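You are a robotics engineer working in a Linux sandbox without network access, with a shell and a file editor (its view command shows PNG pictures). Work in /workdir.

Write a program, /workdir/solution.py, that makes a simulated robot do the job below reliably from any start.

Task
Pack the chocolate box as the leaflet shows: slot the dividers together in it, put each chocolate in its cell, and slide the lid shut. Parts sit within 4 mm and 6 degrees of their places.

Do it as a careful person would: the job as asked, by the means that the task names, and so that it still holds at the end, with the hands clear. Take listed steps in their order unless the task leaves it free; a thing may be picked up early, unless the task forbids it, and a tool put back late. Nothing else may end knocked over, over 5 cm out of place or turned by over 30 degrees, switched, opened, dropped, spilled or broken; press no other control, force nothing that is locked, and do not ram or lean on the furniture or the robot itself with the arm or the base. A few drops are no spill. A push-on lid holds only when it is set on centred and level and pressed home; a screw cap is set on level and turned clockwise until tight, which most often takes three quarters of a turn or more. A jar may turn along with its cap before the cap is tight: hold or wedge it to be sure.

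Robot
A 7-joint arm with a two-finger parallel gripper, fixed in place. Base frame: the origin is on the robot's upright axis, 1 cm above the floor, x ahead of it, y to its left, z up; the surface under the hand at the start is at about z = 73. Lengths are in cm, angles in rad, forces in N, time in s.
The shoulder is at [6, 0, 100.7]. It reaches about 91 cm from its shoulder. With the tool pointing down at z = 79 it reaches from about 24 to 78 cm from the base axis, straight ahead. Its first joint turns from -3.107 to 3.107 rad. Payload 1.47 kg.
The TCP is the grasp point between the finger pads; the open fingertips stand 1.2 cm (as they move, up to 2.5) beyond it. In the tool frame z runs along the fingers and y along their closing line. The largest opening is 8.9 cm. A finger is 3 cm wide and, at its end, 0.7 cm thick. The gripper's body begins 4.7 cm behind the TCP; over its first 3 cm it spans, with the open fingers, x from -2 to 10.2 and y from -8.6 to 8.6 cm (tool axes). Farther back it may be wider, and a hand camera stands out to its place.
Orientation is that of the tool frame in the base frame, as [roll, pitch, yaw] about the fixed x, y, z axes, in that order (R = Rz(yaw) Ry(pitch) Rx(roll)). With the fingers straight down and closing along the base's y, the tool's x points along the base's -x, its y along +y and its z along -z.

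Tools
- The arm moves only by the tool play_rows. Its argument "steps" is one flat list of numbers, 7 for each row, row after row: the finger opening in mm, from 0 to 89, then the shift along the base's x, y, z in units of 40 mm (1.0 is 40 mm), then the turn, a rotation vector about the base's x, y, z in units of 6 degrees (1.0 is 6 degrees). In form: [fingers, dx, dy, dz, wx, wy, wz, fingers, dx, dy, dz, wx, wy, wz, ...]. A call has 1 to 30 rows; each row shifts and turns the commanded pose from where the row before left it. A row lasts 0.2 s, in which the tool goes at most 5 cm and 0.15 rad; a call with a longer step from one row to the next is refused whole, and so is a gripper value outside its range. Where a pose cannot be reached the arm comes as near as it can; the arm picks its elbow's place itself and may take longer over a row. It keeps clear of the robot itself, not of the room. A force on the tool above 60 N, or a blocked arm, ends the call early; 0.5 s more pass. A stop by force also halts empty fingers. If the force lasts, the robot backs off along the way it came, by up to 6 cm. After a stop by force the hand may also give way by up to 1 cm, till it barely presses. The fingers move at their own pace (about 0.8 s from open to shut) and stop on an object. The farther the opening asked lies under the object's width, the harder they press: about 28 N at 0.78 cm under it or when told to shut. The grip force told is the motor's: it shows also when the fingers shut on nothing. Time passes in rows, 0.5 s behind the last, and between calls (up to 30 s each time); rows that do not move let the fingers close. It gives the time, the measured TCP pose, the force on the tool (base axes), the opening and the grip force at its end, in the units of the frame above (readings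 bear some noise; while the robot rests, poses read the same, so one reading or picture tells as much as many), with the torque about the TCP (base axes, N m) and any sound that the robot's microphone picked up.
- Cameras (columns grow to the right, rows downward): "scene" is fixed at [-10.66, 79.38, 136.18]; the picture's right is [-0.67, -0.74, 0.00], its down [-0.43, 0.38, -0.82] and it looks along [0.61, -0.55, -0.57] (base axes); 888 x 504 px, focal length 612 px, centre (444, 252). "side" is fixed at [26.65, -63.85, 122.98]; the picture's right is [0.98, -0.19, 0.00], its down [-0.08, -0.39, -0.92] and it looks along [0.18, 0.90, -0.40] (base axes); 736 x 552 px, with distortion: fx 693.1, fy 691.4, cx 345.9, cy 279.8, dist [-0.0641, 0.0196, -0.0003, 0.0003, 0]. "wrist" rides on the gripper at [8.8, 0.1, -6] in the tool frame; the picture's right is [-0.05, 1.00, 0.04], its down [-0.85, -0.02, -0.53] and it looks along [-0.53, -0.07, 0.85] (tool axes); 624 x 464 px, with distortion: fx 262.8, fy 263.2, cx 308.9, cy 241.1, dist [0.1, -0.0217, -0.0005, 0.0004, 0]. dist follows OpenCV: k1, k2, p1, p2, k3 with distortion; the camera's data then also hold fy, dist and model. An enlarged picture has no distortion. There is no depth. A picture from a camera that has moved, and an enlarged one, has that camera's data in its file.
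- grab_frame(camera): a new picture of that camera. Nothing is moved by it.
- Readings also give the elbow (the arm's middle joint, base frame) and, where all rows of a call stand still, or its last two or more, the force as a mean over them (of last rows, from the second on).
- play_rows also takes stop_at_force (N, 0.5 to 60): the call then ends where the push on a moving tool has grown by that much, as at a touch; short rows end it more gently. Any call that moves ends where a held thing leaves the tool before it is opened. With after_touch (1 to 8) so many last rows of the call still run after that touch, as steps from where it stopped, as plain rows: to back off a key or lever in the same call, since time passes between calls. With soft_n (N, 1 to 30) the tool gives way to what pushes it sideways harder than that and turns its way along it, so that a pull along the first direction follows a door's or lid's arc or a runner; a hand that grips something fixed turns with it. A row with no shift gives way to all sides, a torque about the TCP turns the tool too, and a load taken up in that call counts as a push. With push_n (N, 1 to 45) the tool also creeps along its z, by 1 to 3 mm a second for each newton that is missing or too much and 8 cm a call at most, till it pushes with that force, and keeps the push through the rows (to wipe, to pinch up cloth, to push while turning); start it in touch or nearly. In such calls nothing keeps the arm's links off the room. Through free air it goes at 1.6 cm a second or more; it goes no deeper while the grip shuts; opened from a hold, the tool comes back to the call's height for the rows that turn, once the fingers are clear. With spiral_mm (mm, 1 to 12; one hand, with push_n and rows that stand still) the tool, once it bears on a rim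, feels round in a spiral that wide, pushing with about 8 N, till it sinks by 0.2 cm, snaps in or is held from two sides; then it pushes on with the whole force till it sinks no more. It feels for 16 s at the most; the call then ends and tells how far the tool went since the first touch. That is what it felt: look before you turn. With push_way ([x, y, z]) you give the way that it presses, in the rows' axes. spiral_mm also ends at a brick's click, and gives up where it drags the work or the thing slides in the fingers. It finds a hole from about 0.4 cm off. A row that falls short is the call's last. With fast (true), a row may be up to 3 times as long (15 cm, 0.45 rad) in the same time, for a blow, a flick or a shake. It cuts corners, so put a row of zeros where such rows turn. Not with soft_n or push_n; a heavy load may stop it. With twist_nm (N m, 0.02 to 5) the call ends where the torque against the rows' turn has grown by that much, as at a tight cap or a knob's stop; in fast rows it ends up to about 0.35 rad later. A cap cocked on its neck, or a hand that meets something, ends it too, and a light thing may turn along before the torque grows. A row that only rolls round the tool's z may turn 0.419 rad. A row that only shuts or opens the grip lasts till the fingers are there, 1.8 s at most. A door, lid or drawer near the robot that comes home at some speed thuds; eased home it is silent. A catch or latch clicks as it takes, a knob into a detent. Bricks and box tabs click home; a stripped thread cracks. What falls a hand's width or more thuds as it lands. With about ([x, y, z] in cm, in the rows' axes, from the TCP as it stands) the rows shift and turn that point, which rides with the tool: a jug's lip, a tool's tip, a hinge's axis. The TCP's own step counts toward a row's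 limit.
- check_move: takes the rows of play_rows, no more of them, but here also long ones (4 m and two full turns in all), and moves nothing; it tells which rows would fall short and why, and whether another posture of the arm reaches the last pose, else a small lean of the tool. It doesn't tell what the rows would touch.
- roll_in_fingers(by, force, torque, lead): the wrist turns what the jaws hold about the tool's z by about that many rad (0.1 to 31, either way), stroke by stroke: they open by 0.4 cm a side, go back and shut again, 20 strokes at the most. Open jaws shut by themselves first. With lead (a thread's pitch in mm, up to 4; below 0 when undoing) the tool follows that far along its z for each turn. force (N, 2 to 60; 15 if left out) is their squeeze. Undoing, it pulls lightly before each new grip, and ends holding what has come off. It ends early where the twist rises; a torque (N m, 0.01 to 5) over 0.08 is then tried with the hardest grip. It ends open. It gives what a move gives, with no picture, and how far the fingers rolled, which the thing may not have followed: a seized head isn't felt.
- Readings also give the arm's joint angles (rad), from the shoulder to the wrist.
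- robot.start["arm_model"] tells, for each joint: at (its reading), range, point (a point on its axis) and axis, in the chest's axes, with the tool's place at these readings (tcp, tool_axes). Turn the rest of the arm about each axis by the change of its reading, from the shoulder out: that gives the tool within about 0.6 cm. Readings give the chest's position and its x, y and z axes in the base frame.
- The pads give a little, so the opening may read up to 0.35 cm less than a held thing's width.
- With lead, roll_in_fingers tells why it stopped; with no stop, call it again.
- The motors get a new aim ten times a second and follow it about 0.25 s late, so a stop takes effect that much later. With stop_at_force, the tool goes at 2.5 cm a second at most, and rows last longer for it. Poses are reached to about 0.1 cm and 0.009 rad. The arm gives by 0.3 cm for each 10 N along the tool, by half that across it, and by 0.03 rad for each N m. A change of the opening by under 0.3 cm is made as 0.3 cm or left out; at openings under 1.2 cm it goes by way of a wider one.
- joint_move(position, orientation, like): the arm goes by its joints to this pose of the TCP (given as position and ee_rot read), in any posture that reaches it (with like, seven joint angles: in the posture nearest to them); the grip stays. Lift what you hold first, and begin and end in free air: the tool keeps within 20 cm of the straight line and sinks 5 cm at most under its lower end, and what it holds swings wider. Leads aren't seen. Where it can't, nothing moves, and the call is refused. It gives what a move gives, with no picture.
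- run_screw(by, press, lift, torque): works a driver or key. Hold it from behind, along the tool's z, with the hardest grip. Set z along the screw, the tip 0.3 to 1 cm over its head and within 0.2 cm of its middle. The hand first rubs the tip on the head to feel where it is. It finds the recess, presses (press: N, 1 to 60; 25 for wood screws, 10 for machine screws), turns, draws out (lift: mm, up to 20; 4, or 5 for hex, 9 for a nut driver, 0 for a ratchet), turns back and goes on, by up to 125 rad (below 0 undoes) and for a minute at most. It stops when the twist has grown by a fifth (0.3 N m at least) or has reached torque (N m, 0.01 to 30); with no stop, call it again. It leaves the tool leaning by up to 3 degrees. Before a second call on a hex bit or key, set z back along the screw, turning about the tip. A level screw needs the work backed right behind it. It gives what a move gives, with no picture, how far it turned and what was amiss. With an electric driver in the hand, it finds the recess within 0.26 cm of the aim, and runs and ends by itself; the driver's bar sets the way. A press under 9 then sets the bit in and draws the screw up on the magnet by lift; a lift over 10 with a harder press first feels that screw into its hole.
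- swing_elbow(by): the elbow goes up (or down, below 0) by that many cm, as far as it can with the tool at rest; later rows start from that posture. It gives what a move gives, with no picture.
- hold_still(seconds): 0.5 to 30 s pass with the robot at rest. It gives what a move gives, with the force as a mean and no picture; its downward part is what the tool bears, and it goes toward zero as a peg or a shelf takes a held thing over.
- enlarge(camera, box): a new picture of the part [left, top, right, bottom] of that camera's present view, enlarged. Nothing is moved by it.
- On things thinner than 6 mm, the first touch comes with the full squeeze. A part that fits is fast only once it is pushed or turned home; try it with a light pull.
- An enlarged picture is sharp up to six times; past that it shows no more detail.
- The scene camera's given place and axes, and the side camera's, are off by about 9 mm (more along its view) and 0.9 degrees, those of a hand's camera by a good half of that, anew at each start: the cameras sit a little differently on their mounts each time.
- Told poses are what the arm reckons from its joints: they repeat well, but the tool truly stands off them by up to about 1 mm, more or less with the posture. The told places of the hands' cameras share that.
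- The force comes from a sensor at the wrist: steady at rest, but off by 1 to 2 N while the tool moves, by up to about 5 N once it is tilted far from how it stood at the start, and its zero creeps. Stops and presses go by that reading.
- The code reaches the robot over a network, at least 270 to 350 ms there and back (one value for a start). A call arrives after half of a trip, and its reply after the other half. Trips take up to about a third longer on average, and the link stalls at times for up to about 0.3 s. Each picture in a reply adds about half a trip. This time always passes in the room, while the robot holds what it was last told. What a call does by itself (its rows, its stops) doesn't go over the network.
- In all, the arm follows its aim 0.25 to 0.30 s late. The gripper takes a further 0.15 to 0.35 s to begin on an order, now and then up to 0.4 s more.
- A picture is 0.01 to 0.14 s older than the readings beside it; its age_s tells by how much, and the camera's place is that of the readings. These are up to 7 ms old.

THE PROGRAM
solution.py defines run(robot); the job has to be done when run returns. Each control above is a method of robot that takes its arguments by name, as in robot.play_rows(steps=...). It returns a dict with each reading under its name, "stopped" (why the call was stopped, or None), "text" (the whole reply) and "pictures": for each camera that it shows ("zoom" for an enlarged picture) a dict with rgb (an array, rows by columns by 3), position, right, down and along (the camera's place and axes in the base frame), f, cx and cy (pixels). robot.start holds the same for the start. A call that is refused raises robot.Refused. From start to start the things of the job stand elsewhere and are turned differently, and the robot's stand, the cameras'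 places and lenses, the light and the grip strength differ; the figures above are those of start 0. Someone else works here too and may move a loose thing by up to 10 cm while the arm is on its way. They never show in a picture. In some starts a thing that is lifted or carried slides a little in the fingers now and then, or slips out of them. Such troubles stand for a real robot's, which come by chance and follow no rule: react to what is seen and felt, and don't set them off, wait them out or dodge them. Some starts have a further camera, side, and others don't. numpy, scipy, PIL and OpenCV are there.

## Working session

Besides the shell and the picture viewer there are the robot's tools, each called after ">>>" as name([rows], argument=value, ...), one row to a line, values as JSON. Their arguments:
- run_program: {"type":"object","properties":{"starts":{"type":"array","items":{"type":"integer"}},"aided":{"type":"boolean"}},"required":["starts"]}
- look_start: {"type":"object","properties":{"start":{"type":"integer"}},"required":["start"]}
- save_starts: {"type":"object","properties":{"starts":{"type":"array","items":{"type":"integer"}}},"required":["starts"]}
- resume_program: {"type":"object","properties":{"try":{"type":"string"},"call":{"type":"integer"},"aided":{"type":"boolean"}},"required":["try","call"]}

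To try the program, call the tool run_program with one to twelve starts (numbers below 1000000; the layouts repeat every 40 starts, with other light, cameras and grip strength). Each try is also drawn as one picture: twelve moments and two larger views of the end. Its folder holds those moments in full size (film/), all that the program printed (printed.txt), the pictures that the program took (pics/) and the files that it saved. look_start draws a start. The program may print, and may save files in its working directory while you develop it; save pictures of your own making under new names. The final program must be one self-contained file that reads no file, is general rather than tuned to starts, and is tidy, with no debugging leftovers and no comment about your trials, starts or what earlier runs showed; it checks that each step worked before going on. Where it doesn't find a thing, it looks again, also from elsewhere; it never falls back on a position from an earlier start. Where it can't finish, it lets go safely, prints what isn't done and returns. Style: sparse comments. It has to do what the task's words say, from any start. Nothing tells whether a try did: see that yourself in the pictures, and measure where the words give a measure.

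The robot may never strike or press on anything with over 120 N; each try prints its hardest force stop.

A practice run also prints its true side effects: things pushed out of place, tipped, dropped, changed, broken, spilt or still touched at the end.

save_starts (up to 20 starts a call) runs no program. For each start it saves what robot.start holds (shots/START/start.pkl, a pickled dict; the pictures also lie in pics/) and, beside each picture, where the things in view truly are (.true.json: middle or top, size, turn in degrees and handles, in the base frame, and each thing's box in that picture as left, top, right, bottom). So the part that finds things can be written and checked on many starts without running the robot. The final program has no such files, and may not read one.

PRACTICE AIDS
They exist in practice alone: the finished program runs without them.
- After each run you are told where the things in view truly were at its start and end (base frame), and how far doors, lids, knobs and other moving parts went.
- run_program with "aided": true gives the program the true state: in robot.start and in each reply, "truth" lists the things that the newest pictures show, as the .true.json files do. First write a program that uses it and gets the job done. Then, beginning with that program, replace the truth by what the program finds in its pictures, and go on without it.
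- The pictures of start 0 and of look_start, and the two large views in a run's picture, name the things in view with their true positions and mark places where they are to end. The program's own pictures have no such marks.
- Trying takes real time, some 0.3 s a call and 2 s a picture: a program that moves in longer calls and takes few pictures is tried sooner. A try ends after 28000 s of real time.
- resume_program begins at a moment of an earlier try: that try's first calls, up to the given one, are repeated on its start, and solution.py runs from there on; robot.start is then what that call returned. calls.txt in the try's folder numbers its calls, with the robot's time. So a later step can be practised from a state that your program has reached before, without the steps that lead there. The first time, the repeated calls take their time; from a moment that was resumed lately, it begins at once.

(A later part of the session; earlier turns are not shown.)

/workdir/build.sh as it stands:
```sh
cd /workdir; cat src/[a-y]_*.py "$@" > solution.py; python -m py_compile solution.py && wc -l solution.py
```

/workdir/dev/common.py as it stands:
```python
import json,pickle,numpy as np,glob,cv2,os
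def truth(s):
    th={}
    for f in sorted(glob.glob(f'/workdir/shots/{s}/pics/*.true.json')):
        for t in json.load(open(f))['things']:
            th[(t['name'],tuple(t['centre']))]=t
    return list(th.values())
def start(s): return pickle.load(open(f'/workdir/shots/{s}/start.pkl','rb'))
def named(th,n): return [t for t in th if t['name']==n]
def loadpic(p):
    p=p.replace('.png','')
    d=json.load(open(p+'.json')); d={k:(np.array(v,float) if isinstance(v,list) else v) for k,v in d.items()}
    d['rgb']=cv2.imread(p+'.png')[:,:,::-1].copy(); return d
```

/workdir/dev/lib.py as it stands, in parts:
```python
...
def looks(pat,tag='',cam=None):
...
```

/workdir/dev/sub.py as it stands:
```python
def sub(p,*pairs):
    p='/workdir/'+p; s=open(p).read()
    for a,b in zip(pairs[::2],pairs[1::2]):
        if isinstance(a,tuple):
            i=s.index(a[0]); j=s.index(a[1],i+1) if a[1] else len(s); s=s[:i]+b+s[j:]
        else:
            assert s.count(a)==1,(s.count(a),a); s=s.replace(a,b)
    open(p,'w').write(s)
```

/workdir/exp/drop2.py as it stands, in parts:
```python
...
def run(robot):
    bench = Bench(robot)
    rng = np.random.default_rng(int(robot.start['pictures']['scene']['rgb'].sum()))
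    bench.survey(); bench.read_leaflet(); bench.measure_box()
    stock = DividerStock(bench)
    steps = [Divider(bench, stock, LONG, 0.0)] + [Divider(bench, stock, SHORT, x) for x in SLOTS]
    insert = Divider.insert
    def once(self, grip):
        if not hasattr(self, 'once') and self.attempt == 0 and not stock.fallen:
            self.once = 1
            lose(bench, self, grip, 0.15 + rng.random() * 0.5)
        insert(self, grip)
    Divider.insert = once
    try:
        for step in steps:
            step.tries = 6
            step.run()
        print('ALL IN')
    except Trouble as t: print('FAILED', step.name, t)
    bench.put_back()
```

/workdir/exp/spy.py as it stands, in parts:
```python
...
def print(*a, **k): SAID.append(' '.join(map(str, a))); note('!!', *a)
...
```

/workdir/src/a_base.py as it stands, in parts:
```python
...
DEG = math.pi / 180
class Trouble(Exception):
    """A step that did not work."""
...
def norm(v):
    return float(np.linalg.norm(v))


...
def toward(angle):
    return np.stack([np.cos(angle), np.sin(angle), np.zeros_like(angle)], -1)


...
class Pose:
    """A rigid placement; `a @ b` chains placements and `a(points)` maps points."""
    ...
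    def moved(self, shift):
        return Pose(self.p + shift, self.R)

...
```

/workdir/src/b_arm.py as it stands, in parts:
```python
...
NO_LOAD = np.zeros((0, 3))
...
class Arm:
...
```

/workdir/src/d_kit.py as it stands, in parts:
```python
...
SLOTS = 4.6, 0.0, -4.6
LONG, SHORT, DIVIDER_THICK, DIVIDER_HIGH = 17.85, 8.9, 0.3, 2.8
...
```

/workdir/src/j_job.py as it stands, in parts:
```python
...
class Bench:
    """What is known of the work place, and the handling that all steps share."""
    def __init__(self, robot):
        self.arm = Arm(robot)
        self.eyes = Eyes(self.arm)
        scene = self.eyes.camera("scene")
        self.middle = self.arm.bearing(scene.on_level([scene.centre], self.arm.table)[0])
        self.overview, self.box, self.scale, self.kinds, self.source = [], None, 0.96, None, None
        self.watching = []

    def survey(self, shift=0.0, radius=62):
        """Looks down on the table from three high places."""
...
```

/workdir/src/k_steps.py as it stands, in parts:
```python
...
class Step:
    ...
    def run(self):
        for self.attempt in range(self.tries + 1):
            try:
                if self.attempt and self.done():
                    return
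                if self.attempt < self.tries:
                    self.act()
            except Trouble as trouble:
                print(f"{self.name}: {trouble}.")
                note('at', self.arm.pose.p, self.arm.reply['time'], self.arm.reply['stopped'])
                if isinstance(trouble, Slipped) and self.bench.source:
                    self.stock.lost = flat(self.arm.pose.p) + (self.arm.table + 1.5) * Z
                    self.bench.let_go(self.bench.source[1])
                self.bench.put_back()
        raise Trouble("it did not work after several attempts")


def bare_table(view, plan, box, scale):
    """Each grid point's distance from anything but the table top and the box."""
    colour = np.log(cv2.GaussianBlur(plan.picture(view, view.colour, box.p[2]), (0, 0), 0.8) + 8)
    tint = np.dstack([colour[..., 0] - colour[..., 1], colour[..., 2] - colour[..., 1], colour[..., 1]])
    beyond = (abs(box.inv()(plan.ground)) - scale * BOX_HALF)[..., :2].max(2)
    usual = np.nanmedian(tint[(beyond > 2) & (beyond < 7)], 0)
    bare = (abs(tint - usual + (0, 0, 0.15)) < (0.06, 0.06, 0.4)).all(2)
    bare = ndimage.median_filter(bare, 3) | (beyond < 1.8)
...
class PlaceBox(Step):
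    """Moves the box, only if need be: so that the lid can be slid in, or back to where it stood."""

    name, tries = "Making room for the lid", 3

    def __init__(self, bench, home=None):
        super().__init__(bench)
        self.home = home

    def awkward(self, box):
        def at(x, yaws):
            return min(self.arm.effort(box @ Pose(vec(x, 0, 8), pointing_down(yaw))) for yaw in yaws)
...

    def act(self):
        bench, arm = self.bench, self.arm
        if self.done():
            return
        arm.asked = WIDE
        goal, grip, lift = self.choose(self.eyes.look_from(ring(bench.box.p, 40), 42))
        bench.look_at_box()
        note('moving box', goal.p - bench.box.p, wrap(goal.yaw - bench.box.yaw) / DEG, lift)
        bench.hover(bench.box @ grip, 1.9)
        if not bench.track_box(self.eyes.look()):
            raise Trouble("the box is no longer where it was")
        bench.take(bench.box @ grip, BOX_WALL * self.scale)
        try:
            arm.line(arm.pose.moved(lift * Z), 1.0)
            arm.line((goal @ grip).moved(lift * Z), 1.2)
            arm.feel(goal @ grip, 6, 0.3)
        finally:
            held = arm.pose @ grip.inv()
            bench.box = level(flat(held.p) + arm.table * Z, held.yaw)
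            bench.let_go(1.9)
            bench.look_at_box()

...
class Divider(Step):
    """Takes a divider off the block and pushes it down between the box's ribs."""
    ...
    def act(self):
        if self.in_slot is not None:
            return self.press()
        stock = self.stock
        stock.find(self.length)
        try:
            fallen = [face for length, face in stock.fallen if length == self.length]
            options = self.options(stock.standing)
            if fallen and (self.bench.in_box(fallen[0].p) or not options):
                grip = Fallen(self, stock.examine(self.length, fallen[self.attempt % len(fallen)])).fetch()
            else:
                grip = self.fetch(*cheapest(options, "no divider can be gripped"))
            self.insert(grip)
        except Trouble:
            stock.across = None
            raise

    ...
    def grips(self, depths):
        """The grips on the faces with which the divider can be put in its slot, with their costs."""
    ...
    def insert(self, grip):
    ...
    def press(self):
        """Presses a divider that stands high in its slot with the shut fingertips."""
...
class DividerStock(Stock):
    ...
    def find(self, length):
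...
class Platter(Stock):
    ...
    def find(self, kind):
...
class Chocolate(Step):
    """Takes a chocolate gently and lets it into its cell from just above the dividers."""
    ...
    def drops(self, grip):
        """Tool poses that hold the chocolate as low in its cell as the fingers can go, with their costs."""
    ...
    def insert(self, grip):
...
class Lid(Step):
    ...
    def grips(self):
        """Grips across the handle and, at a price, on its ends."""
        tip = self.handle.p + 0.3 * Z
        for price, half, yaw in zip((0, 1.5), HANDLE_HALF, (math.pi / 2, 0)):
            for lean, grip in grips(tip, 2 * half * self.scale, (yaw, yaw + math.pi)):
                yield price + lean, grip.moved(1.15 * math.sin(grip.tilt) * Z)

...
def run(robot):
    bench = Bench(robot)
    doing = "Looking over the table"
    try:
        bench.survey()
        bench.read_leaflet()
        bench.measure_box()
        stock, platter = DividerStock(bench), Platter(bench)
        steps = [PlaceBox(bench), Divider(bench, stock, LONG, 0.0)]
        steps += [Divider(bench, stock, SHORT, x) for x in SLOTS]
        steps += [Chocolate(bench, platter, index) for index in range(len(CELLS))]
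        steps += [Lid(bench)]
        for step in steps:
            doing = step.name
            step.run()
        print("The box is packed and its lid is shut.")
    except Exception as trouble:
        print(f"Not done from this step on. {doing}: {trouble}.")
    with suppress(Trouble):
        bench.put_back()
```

>>> run_program(starts=[52,22,10,3,14,27], aided=true)

```text
start 52: the program ran to its end; ended at 386 s after 193 calls; force stops 0; side effects: none; picture: runs/041_start52/film.png
truly, at the start (base frame, cm): chocolate box middle [25.8, 52.6, 76.0], turned -154.0 degrees; long divider middle [3.8, 73.1, 75.7], turned 84.0 degrees; short divider middle [8.9, 70.7, 75.7], turned -90.0 degrees; short divider middle [10.9, 70.5, 75.7], turned -86.0 degrees; short divider middle [16.3, 70.7, 75.7], turned -90.0 degrees; dark chocolate truffle middle [38.8, 32.3, 75.6], turned 152.0 degrees; gold foil praline middle [33.7, 41.0, 75.7], turned -23.0 degrees; white chocolate praline middle [34.6, 35.3, 75.3], turned 32.0 degrees; red foil praline middle [40.8, 39.0, 75.4], turned -176.0 degrees; white chocolate praline middle [39.6, 26.7, 75.3], turned 139.0 degrees; red foil praline middle [44.8, 26.7, 75.4], turned -55.0 degrees; dark chocolate truffle middle [38.4, 43.7, 75.6], turned -70.0 degrees; gold foil praline middle [43.2, 31.6, 75.7], turned 31.0 degrees; sliding lid middle [56.3, 41.8, 75.8], turned -54.0 degrees; chocolate platter middle [40.0, 33.9, 74.0], turned -60.0 degrees; lid rest middle [58.1, 38.0, 74.3], turned -81.0 degrees
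truly, at the end (base frame, cm): chocolate box middle [26.2, 52.7, 76.0], turned -153.0 degrees; long divider middle [26.2, 52.7, 75.6], turned 27.0 degrees; short divider middle [26.2, 52.7, 75.6], turned -63.0 degrees; short divider middle [30.2, 54.7, 75.6], turned 117.0 degrees; short divider middle [22.3, 50.7, 75.6], turned -63.0 degrees; dark chocolate truffle middle [38.8, 32.3, 75.6], turned 152.0 degrees; gold foil praline middle [33.7, 41.0, 75.7], turned -23.0 degrees; white chocolate praline middle [34.6, 35.3, 75.3], turned 32.0 degrees; red foil praline middle [40.8, 39.0, 75.4], turned -176.0 degrees; white chocolate praline middle [39.6, 26.7, 75.3], turned 139.0 degrees; red foil praline middle [44.8, 26.7, 75.4], turned -55.0 degrees; dark chocolate truffle middle [38.4, 43.7, 75.6], turned -70.0 degrees; gold foil praline middle [43.2, 31.6, 75.7], turned 31.0 degrees; sliding lid middle [56.3, 41.8, 75.8], turned -54.0 degrees; chocolate platter middle [40.0, 33.9, 74.0], turned -60.0 degrees; divider block middle [10.7, 70.8, 74.5], turned 0.0 degrees
1 troubles; ALL IN

start 22: the program ran to its end; ended at 622 s after 293 calls; force stops 0; side effects: none; picture: runs/041_start22/film.png
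truly, at the start (base frame, cm): chocolate box middle [43.9, 43.6, 76.4], turned -51.0 degrees; long divider middle [16.0, 46.2, 76.0], turned 73.0 degrees; short divider middle [17.1, 43.9, 76.0], turned -112.0 degrees; short divider middle [18.5, 41.4, 76.0], turned -103.0 degrees; short divider middle [24.1, 41.1, 76.0], turned -112.0 degrees; dark chocolate truffle middle [33.0, 19.0, 76.0], turned 20.0 degrees; gold foil praline middle [41.6, 12.8, 76.1], turned -79.0 degrees; white chocolate praline middle [36.7, 15.8, 75.8], turned -150.0 degrees; red foil praline middle [47.2, 6.7, 75.9], turned 103.0 degrees; white chocolate praline middle [49.1, 17.0, 75.8], turned -28.0 degrees; red foil praline middle [52.4, 11.8, 75.9], turned 98.0 degrees; dark chocolate truffle middle [43.7, 19.1, 76.0], turned 52.0 degrees; gold foil praline middle [36.7, 23.6, 76.1], turned -79.0 degrees; sliding lid middle [60.9, 29.3, 76.0], turned -150.0 degrees; chocolate platter middle [43.4, 16.7, 74.4], turned -39.0 degrees
truly, at the end (base frame, cm): chocolate box middle [43.8, 44.3, 76.4], turned -52.0 degrees; long divider middle [43.8, 44.3, 75.9], turned -52.0 degrees; short divider middle [41.0, 47.9, 75.9], turned 39.0 degrees; short divider middle [43.8, 44.3, 75.9], turned -142.0 degrees; short divider middle [46.6, 40.8, 75.9], turned -142.0 degrees; dark chocolate truffle middle [33.0, 19.0, 76.0], turned 20.0 degrees; gold foil praline middle [41.6, 12.8, 76.1], turned -79.0 degrees; white chocolate praline middle [36.7, 15.8, 75.8], turned -150.0 degrees; red foil praline middle [47.2, 6.7, 75.9], turned 103.0 degrees; white chocolate praline middle [49.1, 17.0, 75.8], turned -28.0 degrees; red foil praline middle [52.4, 11.8, 75.9], turned 98.0 degrees;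 dark chocolate truffle middle [43.7, 19.1, 76.0], turned 52.0 degrees; gold foil praline middle [36.7, 23.6, 76.1], turned -79.0 degrees; sliding lid middle [60.9, 29.3, 76.0], turned -150.0 degrees; divider block middle [18.4, 44.8, 74.8], turned -20.0 degrees; chocolate box leaflet middle [54.2, 66.8, 88.2], turned -52.0 degrees
5 troubles; ALL IN

start 10: the program ran to its end; ended at 506 s after 243 calls; force stops 0; side effects: none; picture: runs/041_start10/film.png
truly, at the start (base frame, cm): chocolate box middle [43.0, 45.2, 75.5], turned -83.0 degrees; long divider middle [16.7, 62.7, 74.6], turned 65.0 degrees; short divider middle [23.7, 60.6, 75.2], turned -86.0 degrees; short divider middle [27.5, 60.9, 75.2], turned -86.0 degrees; short divider middle [29.7, 61.7, 75.2], turned -87.0 degrees; dark chocolate truffle middle [47.6, 17.1, 75.1], turned 53.0 degrees; gold foil praline middle [57.1, 11.9, 75.3], turned -87.0 degrees; white chocolate praline middle [52.2, 13.6, 74.9], turned -174.0 degrees; red foil praline middle [62.0, 7.4, 75.0], turned 82.0 degrees; white chocolate praline middle [53.8, 19.0, 74.9], turned -136.0 degrees; red foil praline middle [64.8, 12.5, 75.0], turned -79.0 degrees; dark chocolate truffle middle [48.9, 22.4, 75.1], turned -119.0 degrees; gold foil praline middle [59.5, 16.6, 75.3], turned -23.0 degrees; sliding lid middle [69.5, 35.8, 75.4], turned -53.0 degrees; chocolate platter middle [55.4, 16.7, 73.5], turned -32.0 degrees; lid rest middle [69.8, 31.9, 73.8], turned -65.0 degrees
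truly, at the end (base frame, cm): chocolate box middle [42.9, 45.4, 75.5], turned -83.0 degrees; long divider middle [42.9, 45.4, 75.1], turned 97.0 degrees; short divider middle [43.5, 40.9, 75.1], turned -173.0 degrees; short divider middle [42.9, 45.3, 75.1], turned -173.0 degrees; short divider middle [42.2, 49.8, 75.1], turned 7.0 degrees; dark chocolate truffle middle [47.6, 17.1, 75.1], turned 53.0 degrees; gold foil praline middle [57.1, 11.9, 75.3], turned -87.0 degrees; white chocolate praline middle [52.2, 13.6, 74.9], turned -174.0 degrees; red foil praline middle [62.0, 7.4, 75.0], turned 82.0 degrees; white chocolate praline middle [53.8, 19.0, 74.9], turned -136.0 degrees; red foil praline middle [64.8, 12.5, 75.0], turned -79.0 degrees; dark chocolate truffle middle [48.9, 22.4, 75.1], turned -119.0 degrees; gold foil praline middle [59.5, 16.6, 75.3], turned -23.0 degrees; sliding lid middle [69.5, 35.8, 75.4], turned -53.0 degrees; divider block middle [26.4, 61.7, 74.0], turned 7.0 degrees; chocolate box leaflet middle [56.1, 68.0, 85.8], turned -52.0 degrees
4 troubles; ALL IN

start 3: the program ran to its end; ended at 390 s after 188 calls; force stops 0; side effects: none; picture: runs/041_start3/film.png
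truly, at the start (base frame, cm): chocolate box middle [36.4, 55.0, 75.2], turned -125.0 degrees; long divider middle [15.1, 70.7, 74.4], turned 34.0 degrees; short divider middle [21.4, 68.9, 74.9], turned -143.0 degrees; short divider middle [24.3, 65.2, 74.9], turned -144.0 degrees; short divider middle [24.6, 62.6, 74.9], turned -142.0 degrees; dark chocolate truffle middle [43.0, 29.0, 74.9], turned 148.0 degrees; gold foil praline middle [35.2, 34.5, 75.0], turned 59.0 degrees; white chocolate praline middle [39.7, 32.1, 74.6], turned 180.0 degrees; red foil praline middle [48.1, 23.2, 74.7], turned -14.0 degrees; white chocolate praline middle [49.0, 32.2, 74.6], turned -116.0 degrees; red foil praline middle [52.2, 28.8, 74.7], turned 100.0 degrees; dark chocolate truffle middle [45.3, 35.6, 74.9], turned -49.0 degrees; gold foil praline middle [38.7, 38.1, 75.0], turned -15.0 degrees; sliding lid middle [64.6, 35.3, 75.0], turned -37.0 degrees; chocolate platter middle [44.4, 30.8, 73.3], turned -45.0 degrees
truly, at the end (base frame, cm): chocolate box middle [44.8, 59.2, 75.2], turned -125.0 degrees; long divider middle [44.8, 59.2, 74.8], turned 55.0 degrees; short divider middle [42.3, 55.7, 74.8], turned 144.0 degrees; short divider middle [24.3, 65.2, 74.9], turned -144.0 degrees; short divider middle [44.9, 59.2, 74.8], turned -35.0 degrees; dark chocolate truffle middle [43.0, 29.0, 74.9], turned 148.0 degrees; gold foil praline middle [35.2, 34.5, 75.0], turned 59.0 degrees; white chocolate praline middle [39.7, 32.1, 74.6], turned 180.0 degrees; red foil praline middle [48.1, 23.2, 74.7], turned -14.0 degrees; white chocolate praline middle [49.0, 32.2, 74.6], turned -116.0 degrees; red foil praline middle [52.2, 28.8, 74.7], turned 100.0 degrees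; dark chocolate truffle middle [45.3, 35.6, 74.9], turned -49.0 degrees; gold foil praline middle [38.7, 38.1, 75.0], turned -15.0 degrees; sliding lid middle [64.6, 35.3, 75.0], turned -37.0 degrees; chocolate box leaflet middle [67.2, 66.0, 85.8], turned -62.0 degrees; divider block middle [23.3, 66.6, 73.7], turned -54.0 degrees
7 troubles; FAILED Short divider 3 it did not work after several attempts

start 14: the program ran to its end; ended at 532 s after 265 calls; force stops 0; side effects: none; picture: runs/041_start14/film.png
truly, at the start (base frame, cm): chocolate box middle [28.4, 43.4, 75.8], turned -91.0 degrees; long divider middle [12.2, 65.9, 75.5], turned 34.0 degrees; short divider middle [15.1, 61.6, 75.5], turned -145.0 degrees; short divider middle [17.1, 58.8, 75.5], turned -145.0 degrees; short divider middle [19.1, 55.9, 75.5], turned -145.0 degrees; dark chocolate truffle middle [51.1, 38.8, 75.4], turned -58.0 degrees; gold foil praline middle [64.3, 37.7, 75.6], turned 64.0 degrees; white chocolate praline middle [64.2, 42.1, 75.2], turned -60.0 degrees; red foil praline middle [69.7, 38.0, 75.3], turned -139.0 degrees; white chocolate praline middle [56.8, 45.1, 75.2], turned 116.0 degrees; red foil praline middle [67.1, 45.6, 75.3], turned -68.0 degrees; dark chocolate truffle middle [52.4, 46.2, 75.4], turned 169.0 degrees; gold foil praline middle [56.1, 37.9, 75.6], turned -144.0 degrees; sliding lid middle [42.6, 25.9, 75.8], turned 19.0 degrees; lid rest middle [45.1, 26.6, 74.3], turned -8.0 degrees
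truly, at the end (base frame, cm): chocolate box middle [30.2, 52.2, 75.8], turned -96.0 degrees; long divider middle [30.2, 52.2, 75.4], turned 84.0 degrees; short divider middle [30.6, 56.5, 75.4], turned -6.0 degrees; short divider middle [29.7, 48.0, 75.4], turned 174.0 degrees; short divider middle [30.2, 52.2, 75.4], turned 174.0 degrees; dark chocolate truffle middle [51.1, 38.8, 75.4], turned -58.0 degrees; gold foil praline middle [64.3, 37.7, 75.6], turned 64.0 degrees; white chocolate praline middle [64.2, 42.1, 75.2], turned -60.0 degrees; red foil praline middle [69.7, 38.0, 75.3], turned -139.0 degrees; white chocolate praline middle [56.8, 45.1, 75.2], turned 116.0 degrees; red foil praline middle [67.1, 45.6, 75.3], turned -68.0 degrees; dark chocolate truffle middle [52.4, 46.2, 75.4], turned 169.0 degrees; gold foil praline middle [56.1, 37.9, 75.6], turned -144.0 degrees; sliding lid middle [42.6, 25.9, 75.8], turned 19.0 degrees; divider block middle [19.9, 62.6, 74.3], turned -67.0 degrees; chocolate box leaflet middle [43.3, 76.6, 87.8], turned -39.0 degrees
3 troubles; ALL IN

start 27: the program ran to its end; ended at 360 s after 189 calls; force stops 0; side effects: none; picture: runs/041_start27/film.png
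truly, at the start (base frame, cm): chocolate box middle [38.2, 53.0, 77.2], turned -87.0 degrees; long divider middle [19.8, 72.3, 76.8], turned 68.0 degrees; short divider middle [22.2, 69.5, 76.8], turned -123.0 degrees; short divider middle [23.7, 68.2, 76.8], turned -118.0 degrees; short divider middle [26.8, 66.5, 76.8], turned 62.0 degrees; dark chocolate truffle middle [55.6, 24.5, 76.8], turned -11.0 degrees; gold foil praline middle [60.7, 17.6, 77.0], turned -26.0 degrees; white chocolate praline middle [48.7, 32.5, 76.6], turned 144.0 degrees; red foil praline middle [53.8, 28.3, 76.7], turned -142.0 degrees; white chocolate praline middle [64.3, 20.0, 76.6], turned 122.0 degrees; red foil praline middle [52.4, 35.2, 76.7], turned 171.0 degrees; dark chocolate truffle middle [59.0, 29.7, 76.8], turned -63.0 degrees; gold foil praline middle [60.8, 24.4, 77.0], turned 70.0 degrees; sliding lid middle [73.1, 31.1, 77.1], turned -173.0 degrees
truly, at the end (base frame, cm): chocolate box middle [37.9, 52.9, 77.2], turned -87.0 degrees; long divider middle [37.9, 52.9, 76.7], turned 93.0 degrees; short divider middle [37.7, 57.2, 76.7], turned 3.0 degrees; short divider middle [37.9, 52.9, 76.7], turned -177.0 degrees; short divider middle [38.1, 48.7, 76.7], turned 3.0 degrees; dark chocolate truffle middle [55.6, 24.5, 76.8], turned -11.0 degrees; gold foil praline middle [60.7, 17.6, 77.0], turned -26.0 degrees; white chocolate praline middle [48.7, 32.5, 76.6], turned 144.0 degrees; red foil praline middle [53.8, 28.3, 76.7], turned -142.0 degrees; white chocolate praline middle [64.3, 20.0, 76.6], turned 122.0 degrees; red foil praline middle [52.4, 35.2, 76.7], turned 171.0 degrees; dark chocolate truffle middle [59.0, 29.7, 76.8], turned -63.0 degrees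; gold foil praline middle [60.8, 24.4, 77.0], turned 70.0 degrees; sliding lid middle [73.1, 31.1, 77.1], turned -173.0 degrees; divider block middle [22.3, 69.2, 75.7], turned -28.0 degrees; chocolate platter middle [57.3, 27.0, 75.3], turned -54.0 degrees
1 troubles; ALL IN
```

```bash
cd /workdir && grep -v "aligned\|^#[0-9]* box [01]\| lower " runs/041_start3/notes.txt | cut -c1-150 | tail -52
```

```text
#21 recalibration 0.96 18.43 [36.33 54.96 73.05] [0.24 0.09 -0.26]
#28 dividers 4 []
#28 grip [-2.38 0.000 1.33] 5.00 0 1.30
#30 hover 1.00
#32 took 0.29 0.28 18.60 [0.004 -0.04 -0.06]
#41 box searched 0.79 [8.34 4.30 0.000]
#48 in hand 1.00 [0.014 0.007 0.08] [-0.000 0.002 0.004]
#65 gap [0.09 0.04 0.08] [-0.70 -1.60 4.90]
#69 The long divider 1.00 -0.02 0.003
#73 dividers 3 []
#73 grip [-2.28 0.000 1.33] 5.00 0 1.30
#75 hover 0.92
#77 took 0.29 0.28 18.40 [-0.004 0.09 -0.05]
#83 in hand 1.00 [0.07 0.09 -0.06] [-0.000 -0.011 0.001]
#98 gap [0.05 0.017 0.015] [-0.60 -0.60 2.30]
#102 Short divider 1 1.00 0.05 0.014
#106 dividers 2 []
#106 grip [-2.07 0.000 1.34] 0.000 0 1.30
#108 hover 1.00
#110 took 0.29 0.28 18.90 [0.03 -0.010 0.009]
#116 in hand 0.97 [0.13 -0.06 0.14] [0.000 -0.000 0.004]
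#129 gap [0.04 -0.02 0.05] [-0.80 -0.70 3.10]
#133 Short divider 2 1.00 -0.14 0.001
#137 dividers 1 []
#137 !! Short divider 3: no divider can be gripped.
#137 at [19.68 61.44 94.89] 254.60 None
#139 Short divider 3 0.008 2.82 0.16
#145 dividers 1 []
#145 !! Short divider 3: no divider can be gripped.
#145 at [27.19 61.58 95.11] 269.10 None
#147 Short divider 3 0.004 0.39 0.000
#153 dividers 1 []
#153 !! Short divider 3: no divider can be gripped.
#153 at [27.18 61.50 95.15] 290.50 None
#155 Short divider 3 0.004 0.39 0.16
#161 dividers 1 []
#161 !! Short divider 3: no divider can be gripped.
#161 at [27.19 61.58 95.06] 312.30 None
#163 Short divider 3 0.003 -0.012 0.16
#169 dividers 1 []
#169 !! Short divider 3: no divider can be gripped.
#169 at [27.14 61.65 95.07] 333.40 None
#171 Short divider 3 0.004 0.39 0.16
#177 dividers 1 []
#177 !! Short divider 3: no divider can be gripped.
#177 at [27.19 61.62 95.06] 354.60 None
#179 Short divider 3 0.000 -0.018 0.000
#186 dividers 1 []
#186 !! Short divider 3: no divider can be gripped.
#186 at [27.18 61.53 95.10] 377.50 None
#188 Short divider 3 0.004 0.39 0.16
#188 !! FAILED Short divider 3 it did not work after several attempts
```

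```bash
cd /workdir/dev && cat > t_awk.py <<'E'
from lib import *
from multiprocessing import Pool
def bench_of(run,i=-1):
    k=pickle.load(open('/workdir/runs/%s/looks.pkl'%run,'rb')); k=[x for x in k if x['box']][i]
    arm=Arm.__new__(Arm); st=pickle.load(open('/workdir/shots/0/start.pkl','rb'))
    arm.shoulder=np.add(st['chest position'],st['arm_model']['point'][1]); arm.table=k['table']; arm.leaflet=(Pose(*k['leaflet'][0]),k['leaflet'][1]); arm.load=NO_LOAD
    b=Bench.__new__(Bench); b.arm=arm; b.eyes=None; b.box=Pose(*k['box']); b.scale=k['scale']; b.kinds=k['kinds']; return b
def costs(b):
    d=[min([c for c,_ in Divider(b,None,n,x).grips((1.1,))],default=math.inf) for n,x in [(LONG,0.)]+[(SHORT,x) for x in SLOTS]]
    ch=[]
    for i in (0,3,4,7):
        s=Chocolate(b,None,i); ch.append(min(lean*1.5+min(c for c,_ in s.drops(g)) for lean,g in grips(s.height*Z,s.width,[0]) if lean in (0,1,2,3)))
    return PlaceBox(b).awkward(b.box),max(d),max(ch)
def one(run):
    b=bench_of(run,8); box=b.box; out=[]
    for a in range(0,360,45):
        for r in (5,10):
            b.box=box.moved(r*toward(a*DEG)); out.append(costs(b))
    return out
if __name__=='__main__':
    print('041/3',costs(bench_of('041_start3')))
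    runs={}
    for d in sorted(glob.glob('/workdir/runs/0[234]*/looks.pkl')):
        r=d.split('/')[-2]
        if r[:3] in ('022','025','028','032','038','041'): runs[int(r.split('start')[1])%40]=r
    R=np.array(sum(Pool(4).map(one,list(runs.values())),[])); ok=R[:,0]<4
    print(len(runs),len(R),'not awkward',ok.mean(),'worst divider',np.sort(R[ok,1])[-6:],'worst choc',np.sort(R[ok,2])[-6:],np.median(R[ok,1:],0))
    print('unreachable share',np.isinf(R[:,1:]).any(1).mean())
E
time python t_awk.py
```

```text
041/3 (inf, inf, 15.183659464602771)
40 640 not awkward 0.7375 worst divider [0.648 0.654 0.7   0.891 0.898 1.   ] worst choc [13.444 13.559 13.616 14.707 14.894 15.947] [ 0.04  11.853]
unreachable share 0.0453125
real	8m16.006s
user	9m24.614s
sys	6m14.218s
```

```bash
cd /workdir && python - <<'E'
import sys; sys.path.insert(0,'dev')
from sub import sub
sub('src/k_steps.py',
'''        raise Trouble("it did not work after several attempts")
''','''        raise Trouble("it did not work after several attempts")

    def make_room(self):
        """Checks each new place of the box, and moves the box if it cannot be worked on there."""
        bench = self.bench
        if bench.station is None or norm(bench.box.p - bench.station) > 2:
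            with suppress(Trouble):
                PlaceBox(bench).run()
            bench.station = bench.box.p
''',
'''            return self.press()
        stock = self.stock
''','''            return self.press()
        self.make_room()
        stock = self.stock
''',
'''    def act(self):
        sweets = self.stock.find(self.kind)
''','''    def act(self):
        self.make_room()
        sweets = self.stock.find(self.kind)
''',
'''        steps = [PlaceBox(bench), Divider(bench, stock, LONG, 0.0)]
        steps += [Divider(bench, stock, SHORT, x) for x in SLOTS]
''','''        steps = [Divider(bench, stock, LONG, 0.0)] + [Divider(bench, stock, SHORT, x) for x in SLOTS]
''',
'''"""Moves the box, only if need be: so that the lid can be slid in, or back to where it stood."""''',
'''"""Moves the box, only if need be: to where the arm can fill and shut it, or back to where it stood."""''',
'"Making room for the lid"','"Making room"')
sub('src/j_job.py',"        self.watching = []\n\n","        self.watching, self.station = [], None\n\n")
E
grep -n "PlaceBox" exp/*.py; bash build.sh exp/spy.py; cat dev/judge.py
```

```text
2204 solution.py
from lib import *
def judge(th,kinds):
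    b=named(th,'chocolate box')
    if not b: return 'no box'
    b=b[0]; s=max(b['size'])/19.6; box=level(vec(*b['centre'])-2.35*s*Z,b['yaw']*DEG); inv=box.inv(); out=[]
    def err(name,p,yaw=None):
        c=[(norm(inv(vec(*t['centre']))-p),max(t['tilt'],0 if yaw is None else abs(wrap((t['yaw']-b['yaw']-yaw)*DEG,math.pi))/DEG)) for t in th if t['name'].startswith(name)]
        return min(c,default=(99,99))
    d=[err('long',s*vec(0,0,1.9),0)]+[err('short',s*vec(x,0,1.9),90) for x in SLOTS]
    H=dict(dark=1.3,gold=1.47,white=1.1,red=1.17)
    c=[err(k,s*(cell+H[k]*Z)) for k,cell in zip(kinds,CELLS)]
    l=[err('sliding',s*vec(.325,0,4.72),0)]
    m=[np.max(x,0) for x in (d,c,l)]
    return ('OK  ' if all(a<.4 and t<=6 for a,t in m) else 'BAD ')+' '.join('%s %.2f/%d'%(n,*v) for n,v in zip(('div','choc','lid'),m))
if __name__=='__main__':
  for d in sorted(glob.glob('/workdir/runs/%s*'%sys.argv[1])):
    C=pickle.load(open(d+'/calls.pkl','rb')); K=pickle.load(open(d+'/looks.pkl','rb'))
    th=C[K[-1]['call']-1].get('truth') if K else None
    print(d.split('/')[-1],judge(th,K[-1]['kinds']) if th and K[-1]['kinds'] else '')
    N=[x.strip() for x in open(d+'/notes.txt') if ('!!' in x or 'searched' in x or ' blocked [' in x or 'dragged' in x) and 'is packed' not in x]
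    for x in N[:int(sys.argv[2]) if len(sys.argv)>2 else 5]: print('    ',x[:130])
```

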